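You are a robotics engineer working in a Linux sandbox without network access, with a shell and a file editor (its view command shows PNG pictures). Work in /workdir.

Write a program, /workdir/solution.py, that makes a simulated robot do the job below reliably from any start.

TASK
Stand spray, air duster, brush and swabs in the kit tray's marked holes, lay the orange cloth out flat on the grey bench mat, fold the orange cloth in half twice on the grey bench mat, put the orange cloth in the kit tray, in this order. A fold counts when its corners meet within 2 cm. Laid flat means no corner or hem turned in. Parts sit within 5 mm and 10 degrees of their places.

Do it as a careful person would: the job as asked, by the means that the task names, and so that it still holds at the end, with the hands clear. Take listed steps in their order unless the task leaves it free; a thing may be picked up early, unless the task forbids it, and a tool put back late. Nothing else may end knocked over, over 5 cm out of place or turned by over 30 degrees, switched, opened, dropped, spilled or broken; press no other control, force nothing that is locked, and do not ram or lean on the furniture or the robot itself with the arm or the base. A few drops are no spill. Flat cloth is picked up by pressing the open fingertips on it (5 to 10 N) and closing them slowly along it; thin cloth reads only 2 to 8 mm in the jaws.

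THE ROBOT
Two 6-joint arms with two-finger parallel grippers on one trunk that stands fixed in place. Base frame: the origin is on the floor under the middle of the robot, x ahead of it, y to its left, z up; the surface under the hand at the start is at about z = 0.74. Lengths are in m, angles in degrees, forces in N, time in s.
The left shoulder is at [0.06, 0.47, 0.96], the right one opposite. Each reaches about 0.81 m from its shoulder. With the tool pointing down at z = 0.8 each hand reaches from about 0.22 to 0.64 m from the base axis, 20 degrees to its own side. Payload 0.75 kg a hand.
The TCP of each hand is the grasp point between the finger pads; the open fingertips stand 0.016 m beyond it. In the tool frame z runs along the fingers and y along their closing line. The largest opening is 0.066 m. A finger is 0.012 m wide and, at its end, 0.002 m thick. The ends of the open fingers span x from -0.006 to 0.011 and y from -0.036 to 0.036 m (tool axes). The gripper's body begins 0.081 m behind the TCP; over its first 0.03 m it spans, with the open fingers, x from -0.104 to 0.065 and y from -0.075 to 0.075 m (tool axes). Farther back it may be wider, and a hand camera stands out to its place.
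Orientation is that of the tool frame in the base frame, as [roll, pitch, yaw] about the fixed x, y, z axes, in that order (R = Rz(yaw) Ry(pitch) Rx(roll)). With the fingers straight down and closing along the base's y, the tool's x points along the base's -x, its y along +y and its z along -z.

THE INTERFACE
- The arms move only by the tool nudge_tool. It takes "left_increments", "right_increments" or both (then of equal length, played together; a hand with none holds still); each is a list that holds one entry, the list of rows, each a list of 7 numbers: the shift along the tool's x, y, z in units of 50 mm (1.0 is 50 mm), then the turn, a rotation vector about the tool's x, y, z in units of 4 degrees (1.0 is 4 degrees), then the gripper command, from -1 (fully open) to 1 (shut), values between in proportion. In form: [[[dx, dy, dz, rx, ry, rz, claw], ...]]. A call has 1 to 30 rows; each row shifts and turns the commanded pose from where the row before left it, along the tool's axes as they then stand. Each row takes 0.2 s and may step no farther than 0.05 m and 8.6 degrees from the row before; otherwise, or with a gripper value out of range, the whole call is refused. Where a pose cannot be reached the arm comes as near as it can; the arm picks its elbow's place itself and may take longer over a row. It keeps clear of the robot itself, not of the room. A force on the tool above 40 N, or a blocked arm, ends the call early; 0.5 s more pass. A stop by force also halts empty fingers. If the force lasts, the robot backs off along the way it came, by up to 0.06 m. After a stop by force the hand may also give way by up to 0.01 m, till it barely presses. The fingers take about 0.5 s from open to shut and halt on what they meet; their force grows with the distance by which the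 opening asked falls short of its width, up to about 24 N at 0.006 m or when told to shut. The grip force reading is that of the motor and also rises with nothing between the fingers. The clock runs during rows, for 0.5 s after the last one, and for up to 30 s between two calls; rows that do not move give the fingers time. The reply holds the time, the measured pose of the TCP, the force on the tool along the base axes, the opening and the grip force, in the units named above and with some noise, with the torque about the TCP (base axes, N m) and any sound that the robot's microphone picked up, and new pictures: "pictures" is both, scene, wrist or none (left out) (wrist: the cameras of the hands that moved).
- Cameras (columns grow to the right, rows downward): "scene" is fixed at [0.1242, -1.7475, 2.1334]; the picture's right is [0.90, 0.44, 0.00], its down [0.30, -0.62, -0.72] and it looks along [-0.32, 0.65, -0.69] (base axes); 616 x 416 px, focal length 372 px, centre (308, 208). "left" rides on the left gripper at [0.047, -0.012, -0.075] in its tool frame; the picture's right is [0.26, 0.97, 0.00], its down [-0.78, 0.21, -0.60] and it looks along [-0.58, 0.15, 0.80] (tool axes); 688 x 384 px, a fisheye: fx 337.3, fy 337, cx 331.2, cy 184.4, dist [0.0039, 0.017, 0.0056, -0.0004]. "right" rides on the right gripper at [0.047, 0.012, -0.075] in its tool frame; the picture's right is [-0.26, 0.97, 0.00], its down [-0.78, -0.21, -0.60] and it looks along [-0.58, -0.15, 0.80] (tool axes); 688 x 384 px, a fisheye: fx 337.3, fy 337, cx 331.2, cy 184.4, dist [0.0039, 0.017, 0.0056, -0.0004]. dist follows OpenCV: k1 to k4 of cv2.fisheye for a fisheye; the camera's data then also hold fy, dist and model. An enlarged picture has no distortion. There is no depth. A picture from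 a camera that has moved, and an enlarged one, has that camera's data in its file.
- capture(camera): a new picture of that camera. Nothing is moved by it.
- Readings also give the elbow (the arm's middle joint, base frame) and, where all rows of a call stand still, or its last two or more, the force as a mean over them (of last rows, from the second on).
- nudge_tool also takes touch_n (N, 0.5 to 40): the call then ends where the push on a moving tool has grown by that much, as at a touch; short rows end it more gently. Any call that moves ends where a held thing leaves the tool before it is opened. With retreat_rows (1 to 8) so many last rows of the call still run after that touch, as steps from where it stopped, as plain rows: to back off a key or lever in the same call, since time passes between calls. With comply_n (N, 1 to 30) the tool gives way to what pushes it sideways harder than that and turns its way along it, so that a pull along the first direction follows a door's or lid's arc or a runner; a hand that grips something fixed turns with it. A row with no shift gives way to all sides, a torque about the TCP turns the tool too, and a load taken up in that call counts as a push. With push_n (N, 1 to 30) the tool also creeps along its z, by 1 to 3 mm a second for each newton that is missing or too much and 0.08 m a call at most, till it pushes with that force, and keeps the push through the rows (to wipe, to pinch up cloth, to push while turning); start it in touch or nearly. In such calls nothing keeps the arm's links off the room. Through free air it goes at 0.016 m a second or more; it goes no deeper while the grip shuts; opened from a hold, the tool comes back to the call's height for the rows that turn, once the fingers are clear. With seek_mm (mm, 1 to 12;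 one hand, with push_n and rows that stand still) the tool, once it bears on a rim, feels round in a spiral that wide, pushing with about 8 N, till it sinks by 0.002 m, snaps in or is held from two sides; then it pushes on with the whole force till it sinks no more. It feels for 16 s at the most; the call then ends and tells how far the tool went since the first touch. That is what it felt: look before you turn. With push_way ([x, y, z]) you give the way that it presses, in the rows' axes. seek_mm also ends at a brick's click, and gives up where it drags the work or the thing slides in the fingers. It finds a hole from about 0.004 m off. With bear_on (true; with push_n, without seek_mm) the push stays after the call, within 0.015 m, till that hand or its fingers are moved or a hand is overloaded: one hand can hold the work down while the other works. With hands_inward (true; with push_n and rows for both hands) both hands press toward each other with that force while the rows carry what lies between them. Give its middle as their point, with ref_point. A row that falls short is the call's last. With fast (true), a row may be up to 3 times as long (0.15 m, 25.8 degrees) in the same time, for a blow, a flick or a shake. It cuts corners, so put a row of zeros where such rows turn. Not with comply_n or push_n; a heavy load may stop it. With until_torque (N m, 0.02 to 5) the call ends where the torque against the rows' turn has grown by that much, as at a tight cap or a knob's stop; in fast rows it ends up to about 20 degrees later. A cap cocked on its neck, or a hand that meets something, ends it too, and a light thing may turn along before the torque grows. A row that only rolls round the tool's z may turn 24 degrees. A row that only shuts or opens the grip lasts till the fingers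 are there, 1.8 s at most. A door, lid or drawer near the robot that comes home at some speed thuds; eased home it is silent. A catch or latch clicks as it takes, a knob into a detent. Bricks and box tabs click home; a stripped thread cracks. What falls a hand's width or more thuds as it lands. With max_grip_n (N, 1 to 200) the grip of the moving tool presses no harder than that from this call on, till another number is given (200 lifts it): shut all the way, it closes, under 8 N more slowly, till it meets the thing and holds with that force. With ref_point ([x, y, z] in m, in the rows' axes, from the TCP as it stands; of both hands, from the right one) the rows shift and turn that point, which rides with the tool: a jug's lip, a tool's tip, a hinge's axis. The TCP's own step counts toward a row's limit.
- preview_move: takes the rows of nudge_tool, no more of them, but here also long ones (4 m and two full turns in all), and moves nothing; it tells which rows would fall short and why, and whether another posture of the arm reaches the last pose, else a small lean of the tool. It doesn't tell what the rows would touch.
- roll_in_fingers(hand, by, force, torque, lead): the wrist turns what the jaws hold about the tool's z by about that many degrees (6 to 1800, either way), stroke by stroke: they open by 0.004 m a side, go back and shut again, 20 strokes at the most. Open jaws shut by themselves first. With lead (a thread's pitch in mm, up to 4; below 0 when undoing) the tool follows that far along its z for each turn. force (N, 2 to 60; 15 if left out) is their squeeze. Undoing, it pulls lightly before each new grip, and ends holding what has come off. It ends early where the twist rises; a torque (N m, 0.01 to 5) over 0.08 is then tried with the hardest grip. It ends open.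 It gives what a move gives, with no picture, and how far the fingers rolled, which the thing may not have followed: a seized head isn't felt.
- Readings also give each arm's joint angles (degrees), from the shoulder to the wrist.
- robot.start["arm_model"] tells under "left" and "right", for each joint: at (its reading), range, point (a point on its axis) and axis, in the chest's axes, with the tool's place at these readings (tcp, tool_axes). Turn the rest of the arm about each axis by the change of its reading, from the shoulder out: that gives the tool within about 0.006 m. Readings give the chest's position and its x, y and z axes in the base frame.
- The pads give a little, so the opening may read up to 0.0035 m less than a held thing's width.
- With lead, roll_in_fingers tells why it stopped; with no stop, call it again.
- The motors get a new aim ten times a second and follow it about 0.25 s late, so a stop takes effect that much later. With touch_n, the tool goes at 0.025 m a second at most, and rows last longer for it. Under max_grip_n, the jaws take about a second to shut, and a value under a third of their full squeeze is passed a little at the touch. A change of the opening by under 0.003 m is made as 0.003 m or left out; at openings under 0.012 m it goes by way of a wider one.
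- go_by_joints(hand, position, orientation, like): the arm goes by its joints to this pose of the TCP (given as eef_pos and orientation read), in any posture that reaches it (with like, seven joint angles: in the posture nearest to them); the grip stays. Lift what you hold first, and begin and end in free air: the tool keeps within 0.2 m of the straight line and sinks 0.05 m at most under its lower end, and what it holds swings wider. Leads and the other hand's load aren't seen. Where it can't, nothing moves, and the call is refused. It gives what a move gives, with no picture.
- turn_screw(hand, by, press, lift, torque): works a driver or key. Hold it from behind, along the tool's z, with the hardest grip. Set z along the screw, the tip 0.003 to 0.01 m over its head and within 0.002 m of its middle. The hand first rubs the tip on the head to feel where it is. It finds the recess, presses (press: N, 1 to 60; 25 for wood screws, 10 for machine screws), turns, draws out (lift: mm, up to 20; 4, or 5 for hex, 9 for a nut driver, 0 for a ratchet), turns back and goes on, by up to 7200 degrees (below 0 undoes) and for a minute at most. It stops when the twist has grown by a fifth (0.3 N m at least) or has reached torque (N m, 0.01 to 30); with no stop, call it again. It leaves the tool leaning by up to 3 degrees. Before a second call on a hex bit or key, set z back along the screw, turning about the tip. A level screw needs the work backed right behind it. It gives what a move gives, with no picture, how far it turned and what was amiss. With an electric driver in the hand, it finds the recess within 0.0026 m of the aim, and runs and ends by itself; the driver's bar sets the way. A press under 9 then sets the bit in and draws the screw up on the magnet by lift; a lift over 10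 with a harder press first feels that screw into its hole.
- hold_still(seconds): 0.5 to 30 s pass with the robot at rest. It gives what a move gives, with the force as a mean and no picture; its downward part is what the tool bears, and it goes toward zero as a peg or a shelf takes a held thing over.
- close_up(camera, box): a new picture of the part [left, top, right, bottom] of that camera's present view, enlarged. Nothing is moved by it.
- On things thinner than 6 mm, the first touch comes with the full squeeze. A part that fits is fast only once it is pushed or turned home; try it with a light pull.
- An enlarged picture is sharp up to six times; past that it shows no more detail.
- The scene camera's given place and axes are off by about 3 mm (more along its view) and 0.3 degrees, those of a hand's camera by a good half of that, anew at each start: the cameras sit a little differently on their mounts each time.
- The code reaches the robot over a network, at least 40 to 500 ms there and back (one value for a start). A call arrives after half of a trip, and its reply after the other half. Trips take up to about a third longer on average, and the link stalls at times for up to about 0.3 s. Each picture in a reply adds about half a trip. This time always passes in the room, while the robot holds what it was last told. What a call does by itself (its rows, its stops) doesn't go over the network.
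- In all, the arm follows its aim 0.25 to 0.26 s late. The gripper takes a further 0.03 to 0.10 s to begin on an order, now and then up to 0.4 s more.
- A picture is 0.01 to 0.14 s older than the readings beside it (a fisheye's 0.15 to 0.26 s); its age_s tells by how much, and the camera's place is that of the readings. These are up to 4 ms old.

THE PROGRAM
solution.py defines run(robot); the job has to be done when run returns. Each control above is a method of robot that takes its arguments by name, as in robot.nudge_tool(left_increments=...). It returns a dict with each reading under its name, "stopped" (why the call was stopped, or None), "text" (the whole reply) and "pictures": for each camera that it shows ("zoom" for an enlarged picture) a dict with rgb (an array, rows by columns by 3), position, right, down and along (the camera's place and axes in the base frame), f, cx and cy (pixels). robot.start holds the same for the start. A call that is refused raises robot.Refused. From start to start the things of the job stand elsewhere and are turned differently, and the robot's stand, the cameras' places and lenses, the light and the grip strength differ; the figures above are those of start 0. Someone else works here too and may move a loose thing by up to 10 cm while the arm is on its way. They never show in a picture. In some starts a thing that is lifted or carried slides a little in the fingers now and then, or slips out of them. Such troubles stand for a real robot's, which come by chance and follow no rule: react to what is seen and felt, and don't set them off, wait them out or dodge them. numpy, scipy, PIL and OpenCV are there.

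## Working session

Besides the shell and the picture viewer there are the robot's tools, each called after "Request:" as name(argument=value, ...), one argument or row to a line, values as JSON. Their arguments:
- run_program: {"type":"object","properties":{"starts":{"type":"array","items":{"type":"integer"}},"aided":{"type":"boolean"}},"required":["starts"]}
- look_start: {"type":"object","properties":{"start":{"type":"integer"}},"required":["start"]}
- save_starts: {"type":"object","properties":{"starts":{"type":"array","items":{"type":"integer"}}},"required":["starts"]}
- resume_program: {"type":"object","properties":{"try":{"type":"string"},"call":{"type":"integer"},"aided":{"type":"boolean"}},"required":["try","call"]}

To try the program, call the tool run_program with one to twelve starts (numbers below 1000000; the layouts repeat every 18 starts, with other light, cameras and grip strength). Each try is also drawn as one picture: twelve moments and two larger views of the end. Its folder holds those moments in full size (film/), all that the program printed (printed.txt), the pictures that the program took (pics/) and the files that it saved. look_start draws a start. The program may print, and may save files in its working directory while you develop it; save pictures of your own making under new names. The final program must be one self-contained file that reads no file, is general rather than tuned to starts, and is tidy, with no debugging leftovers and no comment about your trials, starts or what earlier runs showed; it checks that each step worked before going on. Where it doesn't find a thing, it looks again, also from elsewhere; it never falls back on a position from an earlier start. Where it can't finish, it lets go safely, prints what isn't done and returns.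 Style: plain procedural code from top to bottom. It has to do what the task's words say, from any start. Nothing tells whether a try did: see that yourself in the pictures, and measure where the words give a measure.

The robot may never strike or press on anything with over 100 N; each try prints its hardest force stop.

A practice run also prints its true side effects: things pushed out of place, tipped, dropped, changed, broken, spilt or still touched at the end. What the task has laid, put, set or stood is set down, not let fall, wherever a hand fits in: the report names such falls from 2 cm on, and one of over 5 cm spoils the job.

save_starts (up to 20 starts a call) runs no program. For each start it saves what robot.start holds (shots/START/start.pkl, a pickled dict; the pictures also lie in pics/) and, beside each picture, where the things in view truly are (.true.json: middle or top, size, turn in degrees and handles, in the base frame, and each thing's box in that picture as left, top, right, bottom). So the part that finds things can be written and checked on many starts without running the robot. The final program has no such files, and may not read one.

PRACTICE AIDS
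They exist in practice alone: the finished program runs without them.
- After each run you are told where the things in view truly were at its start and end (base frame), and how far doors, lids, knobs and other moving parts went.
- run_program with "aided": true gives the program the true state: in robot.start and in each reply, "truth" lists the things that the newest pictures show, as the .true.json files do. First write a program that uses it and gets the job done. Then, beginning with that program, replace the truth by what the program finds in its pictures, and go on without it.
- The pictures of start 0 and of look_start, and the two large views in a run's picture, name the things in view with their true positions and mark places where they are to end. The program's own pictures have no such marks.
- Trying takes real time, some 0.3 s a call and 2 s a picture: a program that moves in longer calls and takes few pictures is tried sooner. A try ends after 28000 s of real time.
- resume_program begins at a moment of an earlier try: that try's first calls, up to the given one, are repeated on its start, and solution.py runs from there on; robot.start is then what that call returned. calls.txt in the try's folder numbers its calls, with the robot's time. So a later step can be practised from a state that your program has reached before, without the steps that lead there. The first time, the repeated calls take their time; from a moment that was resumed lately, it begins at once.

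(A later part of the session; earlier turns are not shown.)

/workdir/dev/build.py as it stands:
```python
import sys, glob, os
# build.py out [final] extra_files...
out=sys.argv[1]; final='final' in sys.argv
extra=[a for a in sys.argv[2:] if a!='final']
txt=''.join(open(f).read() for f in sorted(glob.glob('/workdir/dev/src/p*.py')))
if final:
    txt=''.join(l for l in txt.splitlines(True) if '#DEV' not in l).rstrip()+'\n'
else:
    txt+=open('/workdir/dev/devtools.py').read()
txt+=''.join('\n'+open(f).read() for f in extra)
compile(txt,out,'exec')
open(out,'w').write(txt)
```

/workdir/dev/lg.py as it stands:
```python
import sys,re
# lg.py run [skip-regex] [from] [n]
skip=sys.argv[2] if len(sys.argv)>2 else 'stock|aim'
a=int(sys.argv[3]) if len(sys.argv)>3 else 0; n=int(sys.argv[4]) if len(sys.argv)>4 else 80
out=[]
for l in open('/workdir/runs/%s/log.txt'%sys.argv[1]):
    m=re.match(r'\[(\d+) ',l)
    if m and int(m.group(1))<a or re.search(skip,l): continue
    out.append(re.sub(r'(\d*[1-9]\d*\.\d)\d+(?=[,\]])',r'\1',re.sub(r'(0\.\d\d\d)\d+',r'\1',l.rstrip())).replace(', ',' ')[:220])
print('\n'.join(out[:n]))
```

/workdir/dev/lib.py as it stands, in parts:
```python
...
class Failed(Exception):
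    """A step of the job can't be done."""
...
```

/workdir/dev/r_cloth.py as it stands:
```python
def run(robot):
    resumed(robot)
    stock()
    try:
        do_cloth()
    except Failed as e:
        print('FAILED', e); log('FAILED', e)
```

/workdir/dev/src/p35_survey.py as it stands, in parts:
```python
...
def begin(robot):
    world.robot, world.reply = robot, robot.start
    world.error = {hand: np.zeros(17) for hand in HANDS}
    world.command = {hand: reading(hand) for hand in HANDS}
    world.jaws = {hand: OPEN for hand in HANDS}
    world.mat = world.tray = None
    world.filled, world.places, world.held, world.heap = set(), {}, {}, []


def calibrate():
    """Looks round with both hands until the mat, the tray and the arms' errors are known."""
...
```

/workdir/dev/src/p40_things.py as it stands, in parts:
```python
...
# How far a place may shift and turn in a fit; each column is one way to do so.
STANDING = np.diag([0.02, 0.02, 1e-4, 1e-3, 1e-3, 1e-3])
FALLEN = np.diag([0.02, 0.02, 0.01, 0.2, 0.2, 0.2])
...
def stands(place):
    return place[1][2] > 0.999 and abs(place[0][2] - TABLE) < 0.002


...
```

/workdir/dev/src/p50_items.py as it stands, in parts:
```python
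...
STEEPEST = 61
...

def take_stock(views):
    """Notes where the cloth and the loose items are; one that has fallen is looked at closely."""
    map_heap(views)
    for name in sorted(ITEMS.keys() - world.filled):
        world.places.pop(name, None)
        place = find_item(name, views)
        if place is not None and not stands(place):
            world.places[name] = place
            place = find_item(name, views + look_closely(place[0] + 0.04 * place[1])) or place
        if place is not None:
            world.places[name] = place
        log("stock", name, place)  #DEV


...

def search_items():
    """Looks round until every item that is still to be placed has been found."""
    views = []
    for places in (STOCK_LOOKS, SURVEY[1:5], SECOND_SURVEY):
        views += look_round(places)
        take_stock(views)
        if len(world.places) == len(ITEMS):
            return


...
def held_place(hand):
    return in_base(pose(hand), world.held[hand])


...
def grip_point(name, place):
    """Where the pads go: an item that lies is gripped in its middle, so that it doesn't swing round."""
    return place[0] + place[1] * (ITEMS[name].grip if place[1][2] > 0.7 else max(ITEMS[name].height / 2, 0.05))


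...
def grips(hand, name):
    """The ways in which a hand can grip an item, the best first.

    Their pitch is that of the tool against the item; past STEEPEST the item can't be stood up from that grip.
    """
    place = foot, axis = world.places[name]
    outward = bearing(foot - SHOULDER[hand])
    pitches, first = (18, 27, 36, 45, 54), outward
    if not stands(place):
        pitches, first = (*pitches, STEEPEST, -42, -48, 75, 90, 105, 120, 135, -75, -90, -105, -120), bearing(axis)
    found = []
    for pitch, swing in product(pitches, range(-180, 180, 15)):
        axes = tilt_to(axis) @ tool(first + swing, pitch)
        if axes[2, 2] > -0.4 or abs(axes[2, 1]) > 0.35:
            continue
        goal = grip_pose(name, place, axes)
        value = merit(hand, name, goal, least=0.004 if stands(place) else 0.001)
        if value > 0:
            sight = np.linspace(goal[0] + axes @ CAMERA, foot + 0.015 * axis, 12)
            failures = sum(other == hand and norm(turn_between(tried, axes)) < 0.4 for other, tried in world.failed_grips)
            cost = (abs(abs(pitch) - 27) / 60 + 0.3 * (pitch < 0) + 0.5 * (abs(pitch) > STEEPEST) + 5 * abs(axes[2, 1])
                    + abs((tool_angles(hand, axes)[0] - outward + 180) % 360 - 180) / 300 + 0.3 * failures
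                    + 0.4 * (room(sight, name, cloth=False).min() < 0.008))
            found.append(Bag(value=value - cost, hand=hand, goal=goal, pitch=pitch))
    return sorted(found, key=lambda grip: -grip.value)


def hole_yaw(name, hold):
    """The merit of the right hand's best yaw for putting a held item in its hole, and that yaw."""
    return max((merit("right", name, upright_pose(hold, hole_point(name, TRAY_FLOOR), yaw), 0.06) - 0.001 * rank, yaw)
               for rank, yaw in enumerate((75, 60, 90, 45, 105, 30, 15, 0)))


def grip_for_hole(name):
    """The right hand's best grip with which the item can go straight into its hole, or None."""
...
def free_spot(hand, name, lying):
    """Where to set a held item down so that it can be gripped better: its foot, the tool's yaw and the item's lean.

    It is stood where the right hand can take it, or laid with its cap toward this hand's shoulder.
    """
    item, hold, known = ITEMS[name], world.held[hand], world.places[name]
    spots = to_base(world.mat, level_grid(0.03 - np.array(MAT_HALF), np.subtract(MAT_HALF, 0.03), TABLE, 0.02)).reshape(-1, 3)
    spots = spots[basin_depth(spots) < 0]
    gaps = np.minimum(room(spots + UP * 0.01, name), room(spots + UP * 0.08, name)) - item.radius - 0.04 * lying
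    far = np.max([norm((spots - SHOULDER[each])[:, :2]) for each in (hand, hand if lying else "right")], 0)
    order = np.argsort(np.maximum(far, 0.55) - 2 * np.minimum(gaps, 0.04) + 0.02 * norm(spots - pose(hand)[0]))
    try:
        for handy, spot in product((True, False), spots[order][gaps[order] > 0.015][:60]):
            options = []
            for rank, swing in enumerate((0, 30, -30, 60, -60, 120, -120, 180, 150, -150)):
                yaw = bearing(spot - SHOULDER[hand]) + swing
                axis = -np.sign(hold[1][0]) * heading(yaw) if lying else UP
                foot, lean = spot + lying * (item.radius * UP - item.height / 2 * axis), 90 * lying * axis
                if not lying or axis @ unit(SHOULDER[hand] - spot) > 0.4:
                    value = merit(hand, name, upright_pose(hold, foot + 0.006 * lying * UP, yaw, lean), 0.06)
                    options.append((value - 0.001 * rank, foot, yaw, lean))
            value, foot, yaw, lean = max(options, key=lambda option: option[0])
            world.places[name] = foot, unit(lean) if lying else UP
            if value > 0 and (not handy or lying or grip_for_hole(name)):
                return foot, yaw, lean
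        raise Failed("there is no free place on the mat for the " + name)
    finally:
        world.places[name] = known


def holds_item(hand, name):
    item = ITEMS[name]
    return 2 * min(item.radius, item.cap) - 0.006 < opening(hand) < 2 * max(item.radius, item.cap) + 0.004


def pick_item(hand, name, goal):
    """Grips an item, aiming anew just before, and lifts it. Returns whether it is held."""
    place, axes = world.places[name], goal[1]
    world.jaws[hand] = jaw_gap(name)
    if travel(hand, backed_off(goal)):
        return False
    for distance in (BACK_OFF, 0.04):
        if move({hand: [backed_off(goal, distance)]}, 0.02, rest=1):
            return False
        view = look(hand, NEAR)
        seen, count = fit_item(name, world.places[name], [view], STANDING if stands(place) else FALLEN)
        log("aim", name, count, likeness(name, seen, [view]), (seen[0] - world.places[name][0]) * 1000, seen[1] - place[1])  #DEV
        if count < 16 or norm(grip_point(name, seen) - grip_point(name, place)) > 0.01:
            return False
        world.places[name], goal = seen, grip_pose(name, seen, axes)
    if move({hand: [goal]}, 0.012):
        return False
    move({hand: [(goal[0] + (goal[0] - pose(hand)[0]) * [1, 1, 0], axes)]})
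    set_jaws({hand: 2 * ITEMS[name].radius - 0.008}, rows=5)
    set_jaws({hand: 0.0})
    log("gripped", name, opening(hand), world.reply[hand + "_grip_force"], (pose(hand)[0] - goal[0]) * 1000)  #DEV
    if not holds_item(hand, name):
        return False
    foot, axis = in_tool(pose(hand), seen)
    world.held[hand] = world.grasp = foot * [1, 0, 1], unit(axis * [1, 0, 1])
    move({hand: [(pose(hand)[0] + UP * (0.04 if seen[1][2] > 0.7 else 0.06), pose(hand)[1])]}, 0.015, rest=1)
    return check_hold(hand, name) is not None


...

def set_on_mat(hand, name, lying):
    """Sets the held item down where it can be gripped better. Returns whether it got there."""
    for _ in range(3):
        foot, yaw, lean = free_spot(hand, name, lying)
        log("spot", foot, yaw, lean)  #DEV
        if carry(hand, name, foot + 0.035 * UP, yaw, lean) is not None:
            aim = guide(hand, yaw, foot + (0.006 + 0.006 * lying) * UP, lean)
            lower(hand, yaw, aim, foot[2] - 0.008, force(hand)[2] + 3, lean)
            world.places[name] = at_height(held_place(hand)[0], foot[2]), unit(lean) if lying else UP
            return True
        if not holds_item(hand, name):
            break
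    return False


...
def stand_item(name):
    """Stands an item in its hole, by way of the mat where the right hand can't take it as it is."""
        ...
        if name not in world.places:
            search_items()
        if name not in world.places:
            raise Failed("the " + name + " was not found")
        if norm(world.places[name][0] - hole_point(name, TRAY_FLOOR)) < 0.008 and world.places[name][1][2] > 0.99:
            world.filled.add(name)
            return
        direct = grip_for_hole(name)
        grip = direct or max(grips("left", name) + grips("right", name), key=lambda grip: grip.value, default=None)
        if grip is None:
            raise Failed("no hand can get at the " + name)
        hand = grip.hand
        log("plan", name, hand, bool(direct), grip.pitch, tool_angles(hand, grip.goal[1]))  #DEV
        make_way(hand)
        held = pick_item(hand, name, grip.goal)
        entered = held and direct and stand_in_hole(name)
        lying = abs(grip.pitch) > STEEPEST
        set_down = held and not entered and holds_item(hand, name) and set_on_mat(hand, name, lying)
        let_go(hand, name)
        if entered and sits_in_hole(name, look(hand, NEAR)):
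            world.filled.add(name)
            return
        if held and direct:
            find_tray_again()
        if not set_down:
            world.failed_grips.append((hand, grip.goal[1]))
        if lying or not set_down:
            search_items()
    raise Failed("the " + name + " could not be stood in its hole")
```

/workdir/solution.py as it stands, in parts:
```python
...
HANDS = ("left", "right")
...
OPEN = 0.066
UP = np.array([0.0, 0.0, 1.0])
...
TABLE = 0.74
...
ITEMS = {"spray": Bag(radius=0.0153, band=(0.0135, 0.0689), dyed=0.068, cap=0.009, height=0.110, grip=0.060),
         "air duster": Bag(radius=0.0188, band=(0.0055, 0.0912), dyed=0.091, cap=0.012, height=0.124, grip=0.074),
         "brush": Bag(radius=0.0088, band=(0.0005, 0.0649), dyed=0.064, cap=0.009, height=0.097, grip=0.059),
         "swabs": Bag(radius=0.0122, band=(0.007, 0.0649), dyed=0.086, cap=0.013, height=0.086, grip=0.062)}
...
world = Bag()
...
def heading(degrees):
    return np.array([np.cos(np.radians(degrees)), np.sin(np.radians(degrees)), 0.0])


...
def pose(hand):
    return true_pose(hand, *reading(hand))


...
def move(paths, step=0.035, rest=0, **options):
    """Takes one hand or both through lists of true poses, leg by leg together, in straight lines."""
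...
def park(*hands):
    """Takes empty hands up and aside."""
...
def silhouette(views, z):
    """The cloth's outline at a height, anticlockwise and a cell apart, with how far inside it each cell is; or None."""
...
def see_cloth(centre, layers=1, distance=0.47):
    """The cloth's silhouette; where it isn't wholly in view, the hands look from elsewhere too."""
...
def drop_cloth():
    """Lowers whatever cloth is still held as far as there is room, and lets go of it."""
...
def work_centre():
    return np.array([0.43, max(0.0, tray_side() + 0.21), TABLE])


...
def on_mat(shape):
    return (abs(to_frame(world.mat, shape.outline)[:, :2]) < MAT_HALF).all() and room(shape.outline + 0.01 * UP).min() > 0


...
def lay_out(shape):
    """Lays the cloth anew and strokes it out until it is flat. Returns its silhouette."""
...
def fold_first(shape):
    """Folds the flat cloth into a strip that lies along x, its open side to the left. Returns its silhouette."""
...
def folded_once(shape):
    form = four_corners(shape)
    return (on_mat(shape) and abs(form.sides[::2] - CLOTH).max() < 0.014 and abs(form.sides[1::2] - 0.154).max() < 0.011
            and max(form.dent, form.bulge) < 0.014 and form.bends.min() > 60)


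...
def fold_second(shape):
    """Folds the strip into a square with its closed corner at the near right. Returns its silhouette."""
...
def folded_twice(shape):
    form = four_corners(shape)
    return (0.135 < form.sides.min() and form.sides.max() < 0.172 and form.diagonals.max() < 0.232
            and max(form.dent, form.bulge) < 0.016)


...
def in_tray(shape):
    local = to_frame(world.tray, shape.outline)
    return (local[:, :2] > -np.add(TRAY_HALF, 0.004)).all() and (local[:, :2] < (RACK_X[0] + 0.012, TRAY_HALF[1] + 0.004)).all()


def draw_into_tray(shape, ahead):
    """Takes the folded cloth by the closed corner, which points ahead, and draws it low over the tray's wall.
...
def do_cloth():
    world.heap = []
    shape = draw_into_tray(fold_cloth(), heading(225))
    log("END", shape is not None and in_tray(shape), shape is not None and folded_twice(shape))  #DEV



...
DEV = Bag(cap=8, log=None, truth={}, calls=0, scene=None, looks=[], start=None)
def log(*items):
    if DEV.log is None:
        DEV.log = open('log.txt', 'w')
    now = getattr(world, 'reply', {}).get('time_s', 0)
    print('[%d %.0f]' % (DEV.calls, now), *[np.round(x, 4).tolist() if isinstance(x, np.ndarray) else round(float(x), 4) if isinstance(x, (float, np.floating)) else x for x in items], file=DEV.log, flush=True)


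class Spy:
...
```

```bash
cd /workdir && python3 - <<'E'
p='/workdir/dev/src/p50_items.py'; s=open(p).read()
s=s.replace('''def take_stock(views):
    """Notes where the cloth and the loose items are; one that has fallen is looked at closely."""''','''def take_stock(views, doubted=None):
    """Notes where the cloth and the loose items are; one that has fallen, or is doubted, is looked at closely."""''')
s=s.replace("if place is not None and not stands(place):","if place is not None and (name == doubted or not stands(place)):")
s=s.replace("def search_items():","def search_items(doubted=None):").replace("        take_stock(views)\n        if len","        take_stock(views, doubted)\n        if len")
s=s.replace('''        if lying or not set_down:
            search_items()''','''        if lying or not set_down:
            search_items(name)''')
s=s.replace("[view], STANDING if stands(place) else FALLEN)","[view], SLIDING)")
s=s.replace('''            if value > 0 and (not handy or lying or grip_for_hole(name)):
                return foot, yaw, lean
''','''            if value > 0 and (not handy or grip_for_hole(name) or lying and abs(best_grip(name).pitch) <= STEEPEST):
                return foot, yaw, lean
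''')
s=s.replace('''def hole_yaw(''','''def best_grip(name):
    grip = max(grips("left", name) + grips("right", name), key=lambda grip: grip.value, default=None)
    if grip is None:
        raise Failed("no hand can get at the " + name)
    return grip


def hole_yaw(''')
s=s.replace('''        grip = direct or max(grips("left", name) + grips("right", name), key=lambda grip: grip.value, default=None)
        if grip is None:
            raise Failed("no hand can get at the " + name)
''','''        grip = direct or best_grip(name)
''')
s=s.replace('''def best_grip(name):
    grip = max(grips("left", name) + grips("right", name), key=lambda grip: grip.value, default=None)
    if grip is None:
        raise Failed("no hand can get at the " + name)
    return grip
''','''def best_grip(name):
    return max(grips("left", name) + grips("right", name), key=lambda grip: grip.value, default=None)


def can_be_stood_up(name):
    grip = best_grip(name)
    return grip is not None and abs(grip.pitch) <= STEEPEST
''').replace("(not handy or grip_for_hole(name) or lying and abs(best_grip(name).pitch) <= STEEPEST)","(not handy or (can_be_stood_up(name) if lying else grip_for_hole(name)))")
s=s.replace('''        grip = direct or best_grip(name)
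''','''        grip = direct or best_grip(name)
        if grip is None:
            raise Failed("no hand can get at the " + name)
''')
s=s.replace("order = np.argsort(np.maximum(far, 0.55) - 2","order = np.argsort(np.maximum(far, 0.45 if lying else 0.55) - 2")
s=s.replace("+ 0.5 * (abs(pitch) > STEEPEST)","+ 0.8 * (abs(pitch) > STEEPEST)")
open(p,'w').write(s)
p='/workdir/dev/src/p40_things.py'; s=open(p).read()
s=s.replace("STANDING","SLIDING").replace("FALLEN","TUMBLING")
open(p,'w').write(s)
E
sed -i 's/FALLEN/TUMBLING/' dev/an30.py; python3 dev/lg.py 041_start6 'find|fingers|stock' 335 34; python3 dev/lg.py 041_start16 'find|fingers|stock|hold' 740 26;  grep -h sits runs/041_*/log.txt | awk '{print $NF}' | tr '\n' ' '; grep -h "tray again" runs/041_*/log.txt
```

```text
[335 455] plan brush right True 27 [145.8 27.0 0.0]
[339 463] aim brush 40 1.0 [-1.5 0.995 -0.017] [0.000 -0.000 -0.0]
[341 465] aim brush 38 1.0 [0.062 0.138 -0.037] [0.000 -0.000 -0.0]
[345 470] gripped brush 0.016 27.1 [-1.1 -0.612 -2.9]
[347 471] hold brush [-0.097 -2.2 0.146] [1.1 2.1 -0.514]
[348 471] STOP stopped in row 8 (right hand): the held thing left the tool; the commanded pose is now the measured one
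[356 489] tray search 0.563 [np.float64(0.396) np.float64(-0.297) np.float64(-0.011)]
[356 489] tray again [0.396 -0.297 -0.011] [0.396 -0.297 -0.011]
[368 506] plan brush right False 45 [-34.2 -42.9 -0.0]
[371 516] aim brush 40 1.0 [-2.2 1.0 -1.2] [0.004 0.005 -0.021]
[373 517] aim brush 40 1.0 [-0.290 -0.003 -0.032] [0.004 0.005 -0.02]
[377 522] gripped brush 0.016 26.8 [0.858 1.4 3.6]
[379 524] hold brush [-0.215 1.2 -0.644] [0.277 -1.4 -0.257]
[379 524] spot [0.26 0.006 0.74] 127.231 [0.0 0.0 0.0]
[381 531] hold brush [-1.2 -0.481 -0.111] [1.2 0.218 -1.2]
[393 541] lowered [260.4 7.8 739.2] [-2.5 1.5 6.7] [-3.4 -4.4 5.3] 4.0
[395 545] plan brush right True 27 [112.2 27.0 0.0]
[398 547] aim brush 40 1.0 [1.7 -1.9 -0.018] [-0.000 -0.000 -0.0]
[400 549] aim brush 39 1.0 [-0.725 -0.263 -0.036] [0.000 -0.000 -0.0]
[404 554] gripped brush 0.016 26.0 [-0.390 2.3 4.1]
[406 556] hold brush [-0.337 -1.6 0.332] [0.595 1.6 -0.272]
[408 561] hold brush [1.0 1.3 -0.884] [0.109 -1.5 -0.078]
[408 561] hole 1.0 [0.0 0.0 0.0]
[423 574] lowered [511.6 -330.3 764.1] [-0.683 6.0 3.7] [1.0 -0.7 0.7] 3.8
[430 580] lowered [511.8 -330.5 744.5] [-0.465 5.8 7.2] [-2.5 -1.4 6.6] 5.8
[433 583] sits brush 1.0
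[433 583] DONE brush
[436 587] aim swabs 26 1.0 [0.722 0.791 0.033] [0.000 0.0 0.0]
[438 589] aim swabs 23 1.0 [0.452 -0.076 0.046] [0.000 -0.000 -0.0]
[442 594] gripped swabs 0.023 27.8 [0.92 -0.604 -4.7]
[444 595] hold swabs [-1.5 -0.201 -4.7] [2.2 -1.8 -1.0]
[446 598] hold swabs [-0.794 0.013 -0.072] [0.051 0.109 -0.026]
[461 620] DROPPED swabs [0.346 0.091 0.753] 90 (array([ 0.992 -1.5  0.666]) np.float64(89.44605749503532))
[461 620] plan swabs left False 75 [-48.1 -14.4 -0.0]
[740 1036] DROPPED swabs [0.341 0.182 0.753] 90 (array([ 0.440 -1.1 -0.834]) np.float64(88.42932745593755))
[740 1036] plan swabs left False 45 [-116.0 -43.4 0.0]
[743 1044] aim swabs 40 0.891 [-2.3 -5.6 5.6] [-0.004 0.008 0.081]
[764 1080] plan swabs left False 45 [-116.1 -42.6 -0.0]
[767 1088] aim swabs 40 0.837 [-2.3 -5.6 6.6] [-0.005 0.008 0.069]
[788 1124] plan swabs left False -42 [63.9 46.1 0.0]
[791 1129] aim swabs 38 1.0 [-4.4 -6.4 6.3] [0.003 -0.000 0.015]
[812 1164] plan swabs right False -42 [63.7 45.2 -0.0]
[816 1173] aim swabs 38 1.0 [-2.2 -5.9 3.7] [-0.002 0.000 -0.008]
[818 1175] aim swabs 36 1.0 [0.489 1.0 -2.0] [-0.002 0.000 -0.023]
[822 1180] gripped swabs 0.023 32.5 [0.016 1.2 1.8]
[826 1184] spot [0.254 0.041 0.74] -50.777 [0.0 0.0 0.0]
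[838 1200] lowered [253.7 41.5 745.1] [6.2 4.0 6.6] [-1.5 -3.6 6.7] 2.7
[840 1203] plan swabs right True 27 [114.2 27.0 0.0]
[843 1210] aim swabs 36 1.0 [-1.8 -0.235 -0.001] [0.000 -0.000 -0.0]
[845 1211] aim swabs 34 0.945 [0.190 0.080 0.005] [0.000 -0.000 -0.0]
[849 1217] gripped swabs 0.023 32.1 [-0.114 2.5 0.582]
[853 1223] hole 0.833 [0.0 0.0 0.0]
[865 1233] lowered [473.5 -321.7 765.9] [1.5 3.8 1.0] [0.3 -1.2 1.4] 4.0
[871 1239] lowered [474.3 -319.2 745.2] [2.3 6.2 3.8] [-2.8 -2.1 8.1] 6.0
[874 1242] sits swabs 0.916
[874 1242] DONE swabs
1.0 1.0 0.9583 1.0 1.0 0.9583 1.0 1.0 0.9167 1.0 1.0 1.0 0.9583 [356 489] tray again [0.3962, -0.2972, -0.0113] [0.3963, -0.2974, -0.0113]
```

```bash
cd /workdir && python3 - <<'E'
p='/workdir/dev/src/p50_items.py'; s=open(p).read()
s=s.replace("grip_point(name, place)) > 0.01:","grip_point(name, place)) > 0.015:")
s=s.replace('''        if not holds_item(hand, name):
            break
    return False
''','''        if not holds_item(hand, name):
            return False
    put_down(hand)
    return False
''')
s=s.replace('''def set_on_mat(''','''def put_down(hand):
    """Lowers the held item from where it is until it touches what is under it."""
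    position, axes = pose(hand)
    move({hand: [(position - (held_place(hand)[0][2] - TABLE) * UP, axes)]}, 0.005, touch_n=8)


def set_on_mat(''')
open(p,'w').write(s)
E
cat > dev/src/p80_run.py <<'E'
# ---------------------------------------------------------------- the job

def fold_cloth(shape):
    """Lays the cloth out and folds it twice, beginning anew where a fold isn't true. Returns its silhouette."""
    for _ in range(6):
        world.done = len(ITEMS)
        shape = lay_out(shape)
        world.done += 1
        log("FLAT")  #DEV
        try:
            shape = fold_first(shape)
            if folded_once(shape):
                log("FOLDED1")  #DEV
                shape = fold_second(shape)
                if on_mat(shape) and folded_twice(shape):
                    log("FOLDED2")  #DEV
                    world.done += 1
                    return shape
        except Missed as trouble:
            log("MISSED", trouble)  #DEV
            drop_cloth()
            shape = see_cloth(work_centre())
    raise Failed("the orange cloth could not be folded")


def put_cloth_away():
    world.heap = []
    shape = draw_into_tray(fold_cloth(see_cloth(work_centre())), heading(225))
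    log("END", shape is not None and in_tray(shape), shape is not None and folded_twice(shape))  #DEV
    world.done += 1


def let_go_of_all():
    for hand in list(world.held):
        put_down(hand)
        world.jaws[hand] = OPEN
        move({hand: [pose(hand)]}, rest=3)
    drop_cloth()


def run(robot):
    robot = Spy(robot)  #DEV
    begin(robot)
    steps = ["stand the %s in its hole" % name for name in ITEMS]
    steps += ["lay the cloth out flat", "fold it twice", "put it in the kit tray"]
    try:
        take_stock(calibrate())
        log('calibrated', world.debug, world.mat, world.tray); pickle.dump((world.error, world.mat, world.tray, world.cast), open('cal.pkl', 'wb'))  #DEV
        for name in ITEMS:
            stand_item(name)
            world.done += 1
        log('ITEMS DONE')  #DEV
        put_cloth_away()
    except (Failed, robot.Refused) as trouble:
        log('FAILED', trouble)  #DEV
        print("Stopped because %s. Not done: %s." % (trouble, "; ".join(steps[world.done:])))
        let_go_of_all()
    park(*HANDS)
E
python3 - <<'E'
p='/workdir/dev/src/p35_survey.py'; s=open(p).read()
s=s.replace("    world.filled, world.places, world.held, world.heap = set(), {}, {}, []\n","    world.filled, world.places, world.held, world.heap, world.done = set(), {}, {}, [], 0\n")
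open(p,'w').write(s)
p='/workdir/dev/src/p80_run.py'; s=open(p).read()
s=s.replace("    world.heap = []\n    shape = draw","    world.heap = []\n    park(*HANDS)\n    shape = draw")
open(p,'w').write(s)
p='/workdir/dev/r_cloth.py'; s=open(p).read().replace('do_cloth','put_cloth_away'); open(p,'w').write(s)
E
python3 dev/build.py solution.py
```

```text
(no output)
```

Request:
run_program(
  starts=[17,15,12,9],
  aided=true,
)

```text
start 17: the program ran to its end; ended at 631 s after 426 calls; force stops 0; side effects: none; picture: runs/042_start17/film.png
truly, at the start (base frame, m): screen spray bottle middle [0.244, 0.197, 0.795], turned 20.0 degrees; air duster can middle [0.328, 0.112, 0.802], turned 10.0 degrees; keyboard brush middle [0.269, 0.278, 0.788], turned -77.0 degrees; swab tube middle [0.521, 0.216, 0.783], turned 178.0 degrees; orange cloth middle [0.348, -0.034, 0.759], its own corners [[0.251, 0.003, 0.768], [0.343, -0.053, 0.743], [0.389, -0.182, 0.772], [0.429, 0.083, 0.743]], 35% lying open; grey bench mat top [0.484, -0.048, 0.74], turned -90.0 degrees; kit tray top [0.315, -0.29, 0.744], turned -90.0 degrees; kit tray middle [0.355, -0.29, 0.757], turned -90.0 degrees
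truly, at the end (base frame, m): screen spray bottle middle [0.471, -0.212, 0.799], turned -49.0 degrees; air duster can middle [0.471, -0.269, 0.806], turned 20.0 degrees; keyboard brush middle [0.471, -0.322, 0.792], turned 127.0 degrees; swab tube middle [0.472, -0.371, 0.787], turned -50.0 degrees; orange cloth middle [0.521, 0.054, 0.749], its own corners [[0.582, -0.149, 0.754], [0.64, 0.159, 0.743], [0.622, 0.191, 0.762], [0.364, 0.052, 0.743]], 62% lying open; grey bench mat top [0.484, -0.048, 0.74], turned -90.0 degrees; kit tray top [0.315, -0.29, 0.744], turned -90.0 degrees; kit tray middle [0.355, -0.29, 0.757], turned -90.0 degrees; key cap middle [0.315, -0.527, 0.757], turned -90.0 degrees; key cap middle [0.275, -0.527, 0.757], turned 0.0 degrees; key cap middle [0.355, -0.527, 0.757], turned -90.0 degrees; key cap middle [0.395, -0.527, 0.757], turned -90.0 degrees; key cap middle [0.435, -0.527, 0.757], turned -90.0 degrees; key cap middle [0.315, -0.565, 0.757], turned -90.0 degrees; key cap middle [0.275, -0.565, 0.757], turned -90.0 degrees; key cap middle [0.355, -0.565, 0.757], turned 0.0 degrees
Stopped because the orange cloth could not be laid out flat. Not done: lay the cloth out flat; fold it twice; put it in the kit tray.

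start 15: the program ran to its end; ended at 690 s after 454 calls; force stops 0; side effects: none; picture: runs/042_start15/film.png
truly, at the start (base frame, m): screen spray bottle middle [0.586, 0.384, 0.795], turned 99.0 degrees; air duster can middle [0.646, 0.276, 0.802], turned -20.0 degrees; keyboard brush middle [0.421, 0.257, 0.788], turned -70.0 degrees; swab tube middle [0.287, 0.373, 0.783], turned 10.0 degrees; orange cloth middle [0.393, 0.093, 0.761], its own corners [[0.308, 0.158, 0.745], [0.378, 0.067, 0.743], [0.352, 0.034, 0.775], [0.463, 0.199, 0.743]], 29% lying open; grey bench mat top [0.534, 0.052, 0.74], turned -90.0 degrees; kit tray top [0.365, -0.19, 0.744], turned -90.0 degrees; kit tray middle [0.405, -0.19, 0.757], turned -90.0 degrees; key cap middle [0.325, -0.427, 0.757], turned 0.0 degrees; key cap middle [0.365, -0.427, 0.757], turned -90.0 degrees; key cap middle [0.405, -0.427, 0.757], turned -90.0 degrees; key cap middle [0.445, -0.427, 0.757], turned -90.0 degrees; key cap middle [0.325, -0.465, 0.757], turned -90.0 degrees; key cap middle [0.365, -0.465, 0.757], turned -90.0 degrees
truly, at the end (base frame, m): screen spray bottle middle [0.522, -0.112, 0.799], turned -69.0 degrees; air duster can middle [0.522, -0.169, 0.806], turned -91.0 degrees; keyboard brush middle [0.522, -0.222, 0.792], turned 109.0 degrees; swab tube middle [0.521, -0.269, 0.787], turned -72.0 degrees; orange cloth middle [0.386, 0.114, 0.745], its own corners [[0.254, 0.277, 0.743], [0.26, -0.031, 0.743], [0.516, -0.057, 0.743], [0.546, 0.259, 0.743]], 89% lying open; grey bench mat top [0.534, 0.052, 0.74], turned -90.0 degrees; kit tray top [0.365, -0.19, 0.744], turned -90.0 degrees; key cap middle [0.325, -0.427, 0.757], turned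 0.0 degrees; key cap middle [0.365, -0.427, 0.757], turned -90.0 degrees; key cap middle [0.405, -0.427, 0.757], turned -90.0 degrees; key cap middle [0.325, -0.465, 0.757], turned -90.0 degrees; key cap middle [0.365, -0.465, 0.757], turned -90.0 degrees; key cap middle [0.445, -0.427, 0.757], turned -90.0 degrees; key cap middle [0.405, -0.465, 0.757], turned 0.0 degrees; kit tray middle [0.405, -0.19, 0.757], turned -90.0 degrees; key cap middle [0.325, -0.503, 0.757], turned -90.0 degrees
Stopped because the orange cloth could not be laid out flat. Not done: lay the cloth out flat; fold it twice; put it in the kit tray.

start 12: the program ran to its end; ended at 750 s after 431 calls; force stops 0; side effects: none; picture: runs/042_start12/film.png
truly, at the start (base frame, m): screen spray bottle middle [0.428, 0.122, 0.795], turned -157.0 degrees; air duster can middle [0.564, 0.149, 0.802], turned 89.0 degrees; keyboard brush middle [0.396, 0.191, 0.788], turned -76.0 degrees; swab tube middle [0.319, 0.071, 0.783], turned 22.0 degrees; orange cloth middle [0.421, -0.092, 0.76], its own corners [[0.321, -0.07, 0.767], [0.424, -0.109, 0.743], [0.498, -0.231, 0.743], [0.48, 0.042, 0.743]], 36% lying open; grey bench mat top [0.534, -0.148, 0.74], turned -90.0 degrees; kit tray top [0.365, -0.39, 0.744], turned -90.0 degrees; kit tray middle [0.405, -0.39, 0.757], turned -90.0 degrees
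truly, at the end (base frame, m): screen spray bottle middle [0.52, -0.313, 0.799], turned -140.0 degrees; air duster can middle [0.522, -0.367, 0.806], turned 4.0 degrees; keyboard brush middle [0.521, -0.421, 0.792], turned 41.0 degrees; swab tube middle [0.522, -0.47, 0.787], turned 30.0 degrees; orange cloth middle [0.398, 0.003, 0.745], its own corners [[0.258, 0.157, 0.754], [0.537, 0.166, 0.743], [0.56, -0.15, 0.745], [0.245, -0.149, 0.754]], 94% lying open; grey bench mat top [0.534, -0.148, 0.74], turned -90.0 degrees; kit tray top [0.365, -0.39, 0.744], turned -90.0 degrees; kit tray middle [0.405, -0.39, 0.757], turned -90.0 degrees; key cap middle [0.325, -0.627, 0.757], turned 0.0 degrees; key cap middle [0.365, -0.627, 0.757], turned -90.0 degrees; key cap middle [0.405, -0.627, 0.757], turned -90.0 degrees
Stopped because the orange cloth could not be laid out flat. Not done: lay the cloth out flat; fold it twice; put it in the kit tray.

start 9: the program ran to its end; ended at 759 s after 467 calls; force stops 0; side effects: none; picture: runs/042_start9/film.png
truly, at the start (base frame, m): screen spray bottle middle [0.466, 0.182, 0.795], turned -77.0 degrees; air duster can middle [0.426, 0.121, 0.802], turned -93.0 degrees; keyboard brush middle [0.298, 0.14, 0.788], turned -81.0 degrees; swab tube middle [0.715, 0.263, 0.783], turned -104.0 degrees; orange cloth middle [0.527, -0.023, 0.759], its own corners [[0.425, -0.002, 0.769], [0.529, -0.041, 0.743], [0.587, -0.159, 0.743], [0.575, 0.112, 0.743]], 35% lying open; grey bench mat top [0.584, -0.048, 0.74], turned -90.0 degrees; kit tray top [0.415, -0.29, 0.744], turned -90.0 degrees; kit tray middle [0.455, -0.29, 0.757], turned -90.0 degrees
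truly, at the end (base frame, m): screen spray bottle middle [0.572, -0.212, 0.799], turned 1.0 degrees; air duster can middle [0.571, -0.269, 0.806], turned -62.0 degrees; keyboard brush middle [0.57, -0.323, 0.792], turned -74.0 degrees; swab tube middle [0.571, -0.37, 0.787], turned -168.0 degrees; orange cloth middle [0.534, 0.034, 0.758], its own corners [[0.624, -0.104, 0.743], [0.432, -0.036, 0.743], [0.6, 0.202, 0.748], [0.541, 0.131, 0.78]], 31% lying open; grey bench mat top [0.584, -0.048, 0.74], turned -90.0 degrees; kit tray top [0.415, -0.29, 0.744], turned -90.0 degrees; kit tray middle [0.455, -0.29, 0.757], turned -90.0 degrees; key cap middle [0.375, -0.527, 0.757], turned 0.0 degrees; key cap middle [0.415, -0.527, 0.757], turned -90.0 degrees; key cap middle [0.455, -0.527, 0.757], turned -90.0 degrees; key cap middle [0.375, -0.565, 0.757], turned -90.0 degrees; key cap middle [0.415, -0.565, 0.757], turned -90.0 degrees; key cap middle [0.495, -0.527, 0.757], turned -90.0 degrees; key cap middle [0.455, -0.565, 0.757], turned 0.0 degrees; key cap middle [0.375, -0.603, 0.757], turned -90.0 degrees
Stopped because the orange cloth could not be laid out flat. Not done: lay the cloth out flat; fold it twice; put it in the kit tray.
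```

```bash
cd /workdir; for s in 17 15; do cp runs/042_start$s/cal.pkl dev/cache/$s.pkl; done; cat dev/shp.py | head -40; for s in 17 15 12 9; do echo "== $s"; n=$(grep "ITEMS DONE" runs/042_start$s/log.txt | sed 's/\[\([0-9]*\).*/\1/'); python3 dev/lg.py 042_start$s 'TEXT|TRUE|down|carried|hang|stroke|pinched|sits|lowered' $n 60 | sed 's/ bends.*dent/ dent/; s/hems.*\])\] /hems /' | cut -c1-150; done
```

```text
"""python3 dev/shp.py cols RUN[:lo-hi] ... -> plan views of the watch looks with outline, hems, truth"""
import sys; sys.path.insert(0,'/workdir/dev')
from off import *
def draw(V, label, z=TABLE+0.004, size=380):
    shape=silhouette(V,z)
    if shape is None: print(label,'no cloth'); return np.zeros((size,size,3),np.uint8)
    m=shape.middle; lo=m[:2]-0.22; hi=m[:2]+0.2195
    grid=level_grid(lo,hi,z,0.001)
    im=sample(V[0].raw.astype(np.float32),project(V[0],grid))[...,::-1].astype(np.uint8)
    im=np.ascontiguousarray(im[::-1,::-1])
    px=lambda p:(int(round(439-(p[1]-lo[1])*1000)),int(round(439-(p[0]-lo[0])*1000)))
    cv2.polylines(im,[np.array([px(p) for p in shape.outline])],True,(0,200,0),1)
    H=likely_hems(shape)
    for k,h in enumerate(H[:2]): cv2.line(im,px(h.ends[0]),px(h.ends[1]),[(0,0,255),(255,0,255)][k],2-k)
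    t=DEV.truth.get('orange cloth'); q=four_corners(shape)
    if t:
        c=mine(t['own_corners'])
        for k,p in enumerate(c): cv2.circle(im,px(p),2,(255,0,0),-1); cv2.putText(im,str(k),px(p),0,0.6,(255,0,0),2)
    print(label,'cover %.2f'%shape.cover,'true',t and t['lies_open'],'whole',shape.whole,'hems',[(round(h.score,3),round(h.length,3)) for h in H[:2]] if not VERB else '',*([(q.sides*1000).round().astype(int),(q.diagonals*1000).round().astype(int),q.bends.round().astype(int),'dent %.0f bulge %.0f'%(q.dent*1000,q.bulge*1000)] if VERB else []))
    cv2.putText(im,label,(4,16),0,0.55,(0,0,255),2)
    return cv2.resize(im,(size,size),interpolation=cv2.INTER_AREA)
VERB='v' in sys.argv
if __name__=='__main__':
    ims=[]
    for r in [a for a in sys.argv[2:] if a!='v']:
        r,_,rng=r.partition(':'); lo_,hi_=map(int,(rng or '0-99999').split('-'))
        if hasattr(DEV,'gauge'): del DEV.gauge
        F=hand_looks(r)
        for a,b in zip(F,F[1:]):
            n=int(os.path.basename(a)[:4])
            if 'left' in a and 'right' in b and int(os.path.basename(b)[:4])-n==1 and lo_<=n<=hi_:
                d=pickle.load(open(a,'rb'))
                if d['tag'] and d['reply']['left_eef_pos'][2]>0.93:
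                    V=[load_view(a),load_view(b)]
                    ims.append(draw(V,'%s s%s %d %s'%(r[:3],r.split('start')[1],n,d['tag'])))
    mont(ims,'/workdir/pics/m.png',int(sys.argv[1]))
== 17
[241 298] ITEMS DONE
[245 303] SEEN cover 0.35 mid [386 -38] sides [85 200 192 237] diag [270 227] dent 18 bulge 25 turn 26
[245 303] hems 0.236 (8 True 0.129 [([0.432 0.061] -120) ([0.401 -0.152] -90)])
[253 314] STOP stopped in row 5 (right hand): the held thing left the tool; the commanded pose is now the measured one
[264 345] SEEN cover 0.85 mid [466 33] sides [301 265 315 280] diag [400 422] dent 19 bulge 12 turn 3
[264 345] STROKE [([0.324 0.144] [0.254 0.163] [0.0 -10.0 0.0]) ([0.353 -0.099] [0.263 -0.123] [0.0 -10.0 0.0])]
[281 366] SEEN cover 0.92 mid [425 27] sides [302 300 315 282] diag [426 422] dent 22 bulge 9 turn 1 PART
[284 368] SEEN cover 0.92 mid [425 27] sides [303 300 316 282] diag [427 422] dent 22 bulge 9 turn 1
[284 368] STROKE [([0.282 0.145] [0.218 0.165] [0.0 -30.0 0.0]) ([0.289 -0.101] [0.223 -0.122] [0.0 -30.0 0.0])]
[297 385] SEEN cover 0.82 mid [396 19] sides [264 304 279 300] diag [419 392] dent 28 bulge 12 turn 0 PART
[300 387] SEEN cover 0.91 mid [379 19] sides [298 301 315 278] diag [427 416] dent 23 bulge 15 turn 1
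[300 387] STROKE [([0.518 0.148] [0.56 0.159] [0.0 10.0 0.0]) ([0.511 -0.115] [0.568 -0.126] [30.0 10.0 0.0])]
[316 406] SEEN cover 0.90 mid [413 20] sides [292 311 313 289] diag [425 427] dent 18 bulge 7 turn 0 PART
[319 408] SEEN cover 0.94 mid [407 19] sides [309 313 311 283] diag [431 428] dent 16 bulge 9 turn -2
[319 408] hems 0.318 (2 True 0.146 [([0.539 0.16] -90) ([0.529 -0.126] 75)])
[337 455] SEEN cover 0.95 mid [487 21] sides [291 309 299 316] diag [436 424] dent 9 bulge 9 turn 1
[337 455] STROKE [([0.362 0.159] [0.28 0.162] [0.0 -10.0 0.0]) ([0.361 -0.121] [0.284 -0.125] [0.0 -10.0 0.0])]
[353 474] SEEN cover 1.03 mid [422 19] sides [318 318 319 312] diag [450 446] dent 8 bulge 6 turn 1 PART
[356 476] SEEN cover 1.03 mid [423 20] sides [315 318 317 314] diag [449 445] dent 6 bulge 6 turn 1
[356 476] FLAT
[375 521] SEEN cover 0.51 mid [423 58] sides [317 138 315 155] diag [350 346] dent 1 bulge 8 turn 0
[375 521] hems 0.329 (-92 False 0.142 [([0.275 0.01] 0) ([0.566 0.018] 30)])
[383 530] STOP stopped in row 5 (right hand): the held thing left the tool; the commanded pose is now the measured one
[395 564] SEEN cover 0.53 mid [339 29] sides [177 314 129 315] diag [357 340] dent 6 bulge 23 turn 0 PART
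[398 566] SEEN cover 0.53 mid [340 31] sides [173 314 140 304] diag [347 346] dent 10 bulge 26 turn 3
[398 566] hems 0.326 (-9 True 0.152 [([0.357 0.193] -75) ([0.404 -0.1] 105)])
[406 577] STOP stopped in row 5 (right hand): the held thing left the tool; the commanded pose is now the measured one
[424 627] SEEN cover 0.61 mid [543 40] sides [295 342 133 194] diag [295 357] dent 33 bulge 28 turn -11
[424 627] FAILED the orange cloth could not be laid out flat
== 15
[280 377] ITEMS DONE
[284 383] SEEN cover 0.28 mid [408 101] sides [142 135 167 179] diag [230 207] dent 49 bulge 31 turn 15
[284 383] hems 0.181 (26 True 0.121 [([0.466 0.186] 45) ([0.387 0.023] 90)])
[302 427] SEEN cover 0.79 mid [443 122] sides [255 298 265 273] diag [359 411] dent 36 bulge 34 turn 6
[302 427] hems 0.281 (-12 False 0.141 [([0.318 0.239] -90) ([0.37 -0.005] -75)])
[311 439] STOP stopped in row 3 (left hand): the held thing left the tool; the commanded pose is now the measured one
[312 442] STOP stopped in row 1 (left hand): the held thing left the tool; the commanded pose is now the measured one
[328 472] SEEN cover 0.95 mid [411 131] sides [287 314 291 306] diag [423 424] dent 7 bulge 15 turn 0 PART
[331 474] SEEN cover 0.95 mid [411 131] sides [287 314 291 306] diag [423 424] dent 7 bulge 15 turn 0
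[331 474] STROKE [([0.279 0.264] [0.23 0.272] [0.0 -20.0 0.0]) ([0.283 -0.004] [0.231 -0.013] [0.0 -20.0 0.0])]
[348 497] SEEN cover 0.87 mid [393 130] sides [249 314 287 313] diag [407 417] dent 4 bulge 10 turn -2 PART
[351 500] SEEN cover 1.00 mid [373 127] sides [311 316 316 305] diag [447 435] dent 15 bulge 11 turn -3
[351 500] hems 0.301 (8 False 0.126 [([0.247 0.267] -120) ([0.212 0.009] 165)])
[359 514] STOP stopped in row 3 (left hand): the held thing left the tool; the commanded pose is now the measured one
[370 550] SEEN cover 0.93 mid [408 127] sides [293 313 287 300] diag [407 436] dent 6 bulge 8 turn 0 PART
[373 552] SEEN cover 0.93 mid [408 128] sides [293 314 286 301] diag [408 436] dent 6 bulge 8 turn 0
[373 552] STROKE [([0.275 0.264] [0.249 0.276] [0.0 -10.0 0.0]) ([0.285 -0.0] [0.241 -0.011] [0.0 -20.0 0.0])]
[389 574] SEEN cover 0.93 mid [399 126] sides [273 313 296 319] diag [419 431] dent 4 bulge 8 turn -1 PART
[392 576] SEEN cover 1.02 mid [385 124] sides [313 315 313 313] diag [445 442] dent 4 bulge 9 turn -1
[392 576] hems 0.322 (3 False 0.127 [([0.255 0.264] -120) ([0.241 -0.005] 30)])
[409 614] SEEN cover 0.96 mid [402 130] sides [282 315 310 297] diag [413 437] dent 10 bulge 10 turn -2 PART
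[412 616] SEEN cover 0.96 mid [402 130] sides [284 313 311 294] diag [412 437] dent 9 bulge 11 turn -2
[412 616] hems 0.292 (-3 False 0.149 [([0.271 0.276] -75) ([0.286 -0.005] 75)])
[431 659] SEEN cover 0.87 mid [404 123] sides [255 317 282 322] diag [415 420] dent 11 bulge 12 turn -4 PART
[434 662] SEEN cover 0.87 mid [405 123] sides [256 317 282 315] diag [410 420] dent 12 bulge 12 turn -5
[434 662] STROKE [([0.284 0.269] [0.26 0.276] [0.0 -10.0 0.0]) ([0.279 -0.009] [0.233 -0.009] [0.0 -20.0 0.0])]
[449 682] SEEN cover 0.90 mid [396 122] sides [255 317 297 336] diag [420 433] dent 21 bulge 13 turn -1 PART
[452 685] SEEN cover 0.90 mid [396 123] sides [256 317 300 308] diag [406 429] dent 6 bulge 12 turn -4
[452 685] FAILED the orange cloth could not be laid out flat
== 12
[217 296] ITEMS DONE
[221 302] SEEN cover 0.35 mid [446 -89] sides [65 220 182 250] diag [276 231] dent 28 bulge 30 turn 31
[221 302] hems 0.261 (-4 True 0.126 [([0.465 0.022] -75) ([0.48 -0.206] 60)])
[238 341] SEEN cover 0.97 mid [481 8] sides [275 307 314 311] diag [434 419] dent 2 bulge 10 turn 4
[238 341] STROKE [([0.34 0.134] [0.264 0.134] [0.0 -10.0 0.0]) ([0.367 -0.14] [0.283 -0.152] [0.0 -10.0 0.0])]
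[254 362] SEEN cover 1.02 mid [418 1] sides [313 316 307 317] diag [448 437] dent 3 bulge 9 turn 4 PART
[257 365] SEEN cover 1.03 mid [418 1] sides [314 314 317 315] diag [449 443] dent 5 bulge 8 turn 4
[257 365] FLAT
[265 376] STOP stopped in row 2 (left hand): the held thing left the tool; the commanded pose is now the measured one
[266 379] STOP stopped in row 1 (left hand): the held thing left the tool; the commanded pose is now the measured one
[281 416] SEEN cover 0.52 mid [421 59] sides [318 142 330 148] diag [354 356] dent 7 bulge 16 turn -1
[281 416] hems 0.322 (-89 False 0.144 [([0.274 0.008] 15) ([0.566 0.002] 15)])
[298 459] SEEN cover 0.53 mid [340 -1] sides [177 315 129 321] diag [362 341] dent 7 bulge 22 turn 0 PART
[301 462] SEEN cover 0.54 mid [340 -1] sides [180 314 134 307] diag [353 342] dent 10 bulge 26 turn 0
[301 462] hems 0.321 (-9 True 0.149 [([0.358 0.163] -75) ([0.403 -0.128] 90)])
[319 506] SEEN cover 0.94 mid [479 -3] sides [286 311 277 316] diag [420 423] dent 2 bulge 11 turn 0
[319 506] STROKE [([0.357 0.137] [0.276 0.14] [0.0 -10.0 0.0]) ([0.358 -0.143] [0.279 -0.147] [0.0 -10.0 0.0])]
[336 529] SEEN cover 1.02 mid [424 -4] sides [315 316 314 314] diag [447 443] dent 7 bulge 10 turn -1 PART
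[339 531] SEEN cover 1.02 mid [424 -4] sides [313 316 315 314] diag [447 443] dent 6 bulge 10 turn -0
[339 531] FLAT
[358 582] SEEN cover 0.51 mid [423 61] sides [320 138 317 157] diag [353 349] dent 6 bulge 17 turn -1
[358 582] hems 0.327 (-89 False 0.142 [([0.272 0.011] 0) ([0.563 0.005] 30)])
[378 631] SEEN cover 0.49 mid [348 -1] sides [175 313 127 288] diag [339 331] dent 21 bulge 25 turn 1 PART
[381 634] SEEN cover 0.50 mid [348 -1] sides [175 313 135 286] diag [338 335] dent 26 bulge 25 turn 3
[381 634] hems 0.319 (-9 True 0.144 [([0.362 0.152] -90) ([0.407 -0.128] 105)])
[390 653] STOP stopped in row 4 (right hand): the held thing left the tool; the commanded pose is now the measured one
[408 696] SEEN cover 0.50 mid [543 -18] sides [150 296 168 241] diag [336 284] dent 17 bulge 75 turn 3
[408 696] hems 0.284 (46 False 0.129 [([0.61 0.12] 15) ([0.439 -0.045] 30)])
[415 706] STOP stopped in row 2 (left hand): the held thing left the tool; the commanded pose is now the measured one
[426 743] SEEN cover 0.94 mid [410 -1] sides [310 315 283 310] diag [431 431] dent 30 bulge 13 turn 1 PART
[429 746] SEEN cover 0.95 mid [408 -1] sides [316 313 282 307] diag [430 431] dent 31 bulge 12 turn 1
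[429 746] FAILED the orange cloth could not be laid out flat
== 9
[232 276] ITEMS DONE
[236 281] SEEN cover 0.35 mid [552 -16] sides [119 174 175 233] diag [270 217] dent 22 bulge 28 turn 38
[236 281] hems 0.223 (-6 True 0.118 [([0.57 0.079] -90) ([0.592 -0.125] -15)])
[253 324] SEEN cover 0.87 mid [480 34] sides [306 274 291 223] diag [404 369] dent 6 bulge 38 turn 2
[253 324] hems 0.282 (79 False 0.150 [([0.615 0.162] 0) ([0.347 0.11] 15)])
[261 334] STOP stopped in row 3 (left hand): the held thing left the tool; the commanded pose is now the measured one
[279 368] SEEN cover 0.94 mid [410 5] sides [252 309 316 296] diag [394 433] dent 4 bulge 20 turn -5 PART
[282 370] SEEN cover 0.94 mid [410 5] sides [252 309 315 296] diag [394 432] dent 3 bulge 20 turn -5
[282 370] hems 0.315 (5 True 0.147 [([0.538 0.136] -90) ([0.515 -0.148] -75)])
[299 412] SEEN cover 0.93 mid [477 26] sides [300 305 287 314] diag [429 424] dent 19 bulge 10 turn 1
[299 412] STROKE [([0.358 0.165] [0.288 0.168] [0.0 -10.0 0.0]) ([0.354 -0.113] [0.294 -0.119] [0.0 -10.0 0.0])]
[314 431] SEEN cover 1.03 mid [443 29] sides [316 316 313 314] diag [442 448] dent 5 bulge 9 turn 2
[314 431] FLAT
[333 476] SEEN cover 0.51 mid [427 57] sides [318 154 316 143] diag [349 352] dent 2 bulge 10 turn -3
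[333 476] FOLDED1
[347 504] bare -0.004 ([[308 156 743] [265 123 743] [581 121 743] [523 139 748]] 0.47 0.782)
[347 504] gap 0.056
[366 547] SEEN cover 0.27 mid [366 39] sides [148 135 171 145] diag [211 212] dent 4 bulge 26 turn -1
[366 547] hems 0.137 (49 True 0.121 [([0.436 0.083] 30) ([0.314 -0.024] -105)])
[385 588] SEEN cover 0.28 mid [563 -24] sides [182 104 244 113] diag [236 238] dent 35 bulge 62 turn 27
[385 588] hems 0.192 (56 False 0.134 [([0.616 0.069] -60) ([0.443 -0.047] 30)])
[395 599] STOP stopped in row 2 (right hand): the held thing left the tool; the commanded pose is now the measured one
[406 631] SEEN cover 0.31 mid [385 36] sides [184 175 180 293] diag [290 291] dent 99 bulge 18 turn -3
[406 631] hems 0.231 (-26 False 0.132 [([0.321 0.165] -90) ([0.43 -0.057] -45)])
[423 666] STOP stopped in row 4 (right hand): the held thing left the tool; the commanded pose is now the measured one
[432 675] STOP stopped in row 9 (right hand): the held thing left the tool; the commanded pose is now the measured one
[446 708] SEEN cover 0.29 mid [358 5] sides [130 279 64 302] diag [268 333] dent 19 bulge 44 turn 1
[446 708] hems 0.232 (-15 True 0.127 [([0.322 0.155] -120) ([0.396 -0.114] 105)])
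[465 755] SEEN cover 0.30 mid [530 52] sides [205 304 121 194] diag [293 282] dent 76 bulge 22 turn 0
[465 755] FAILED the orange cloth could not be laid out flat
```

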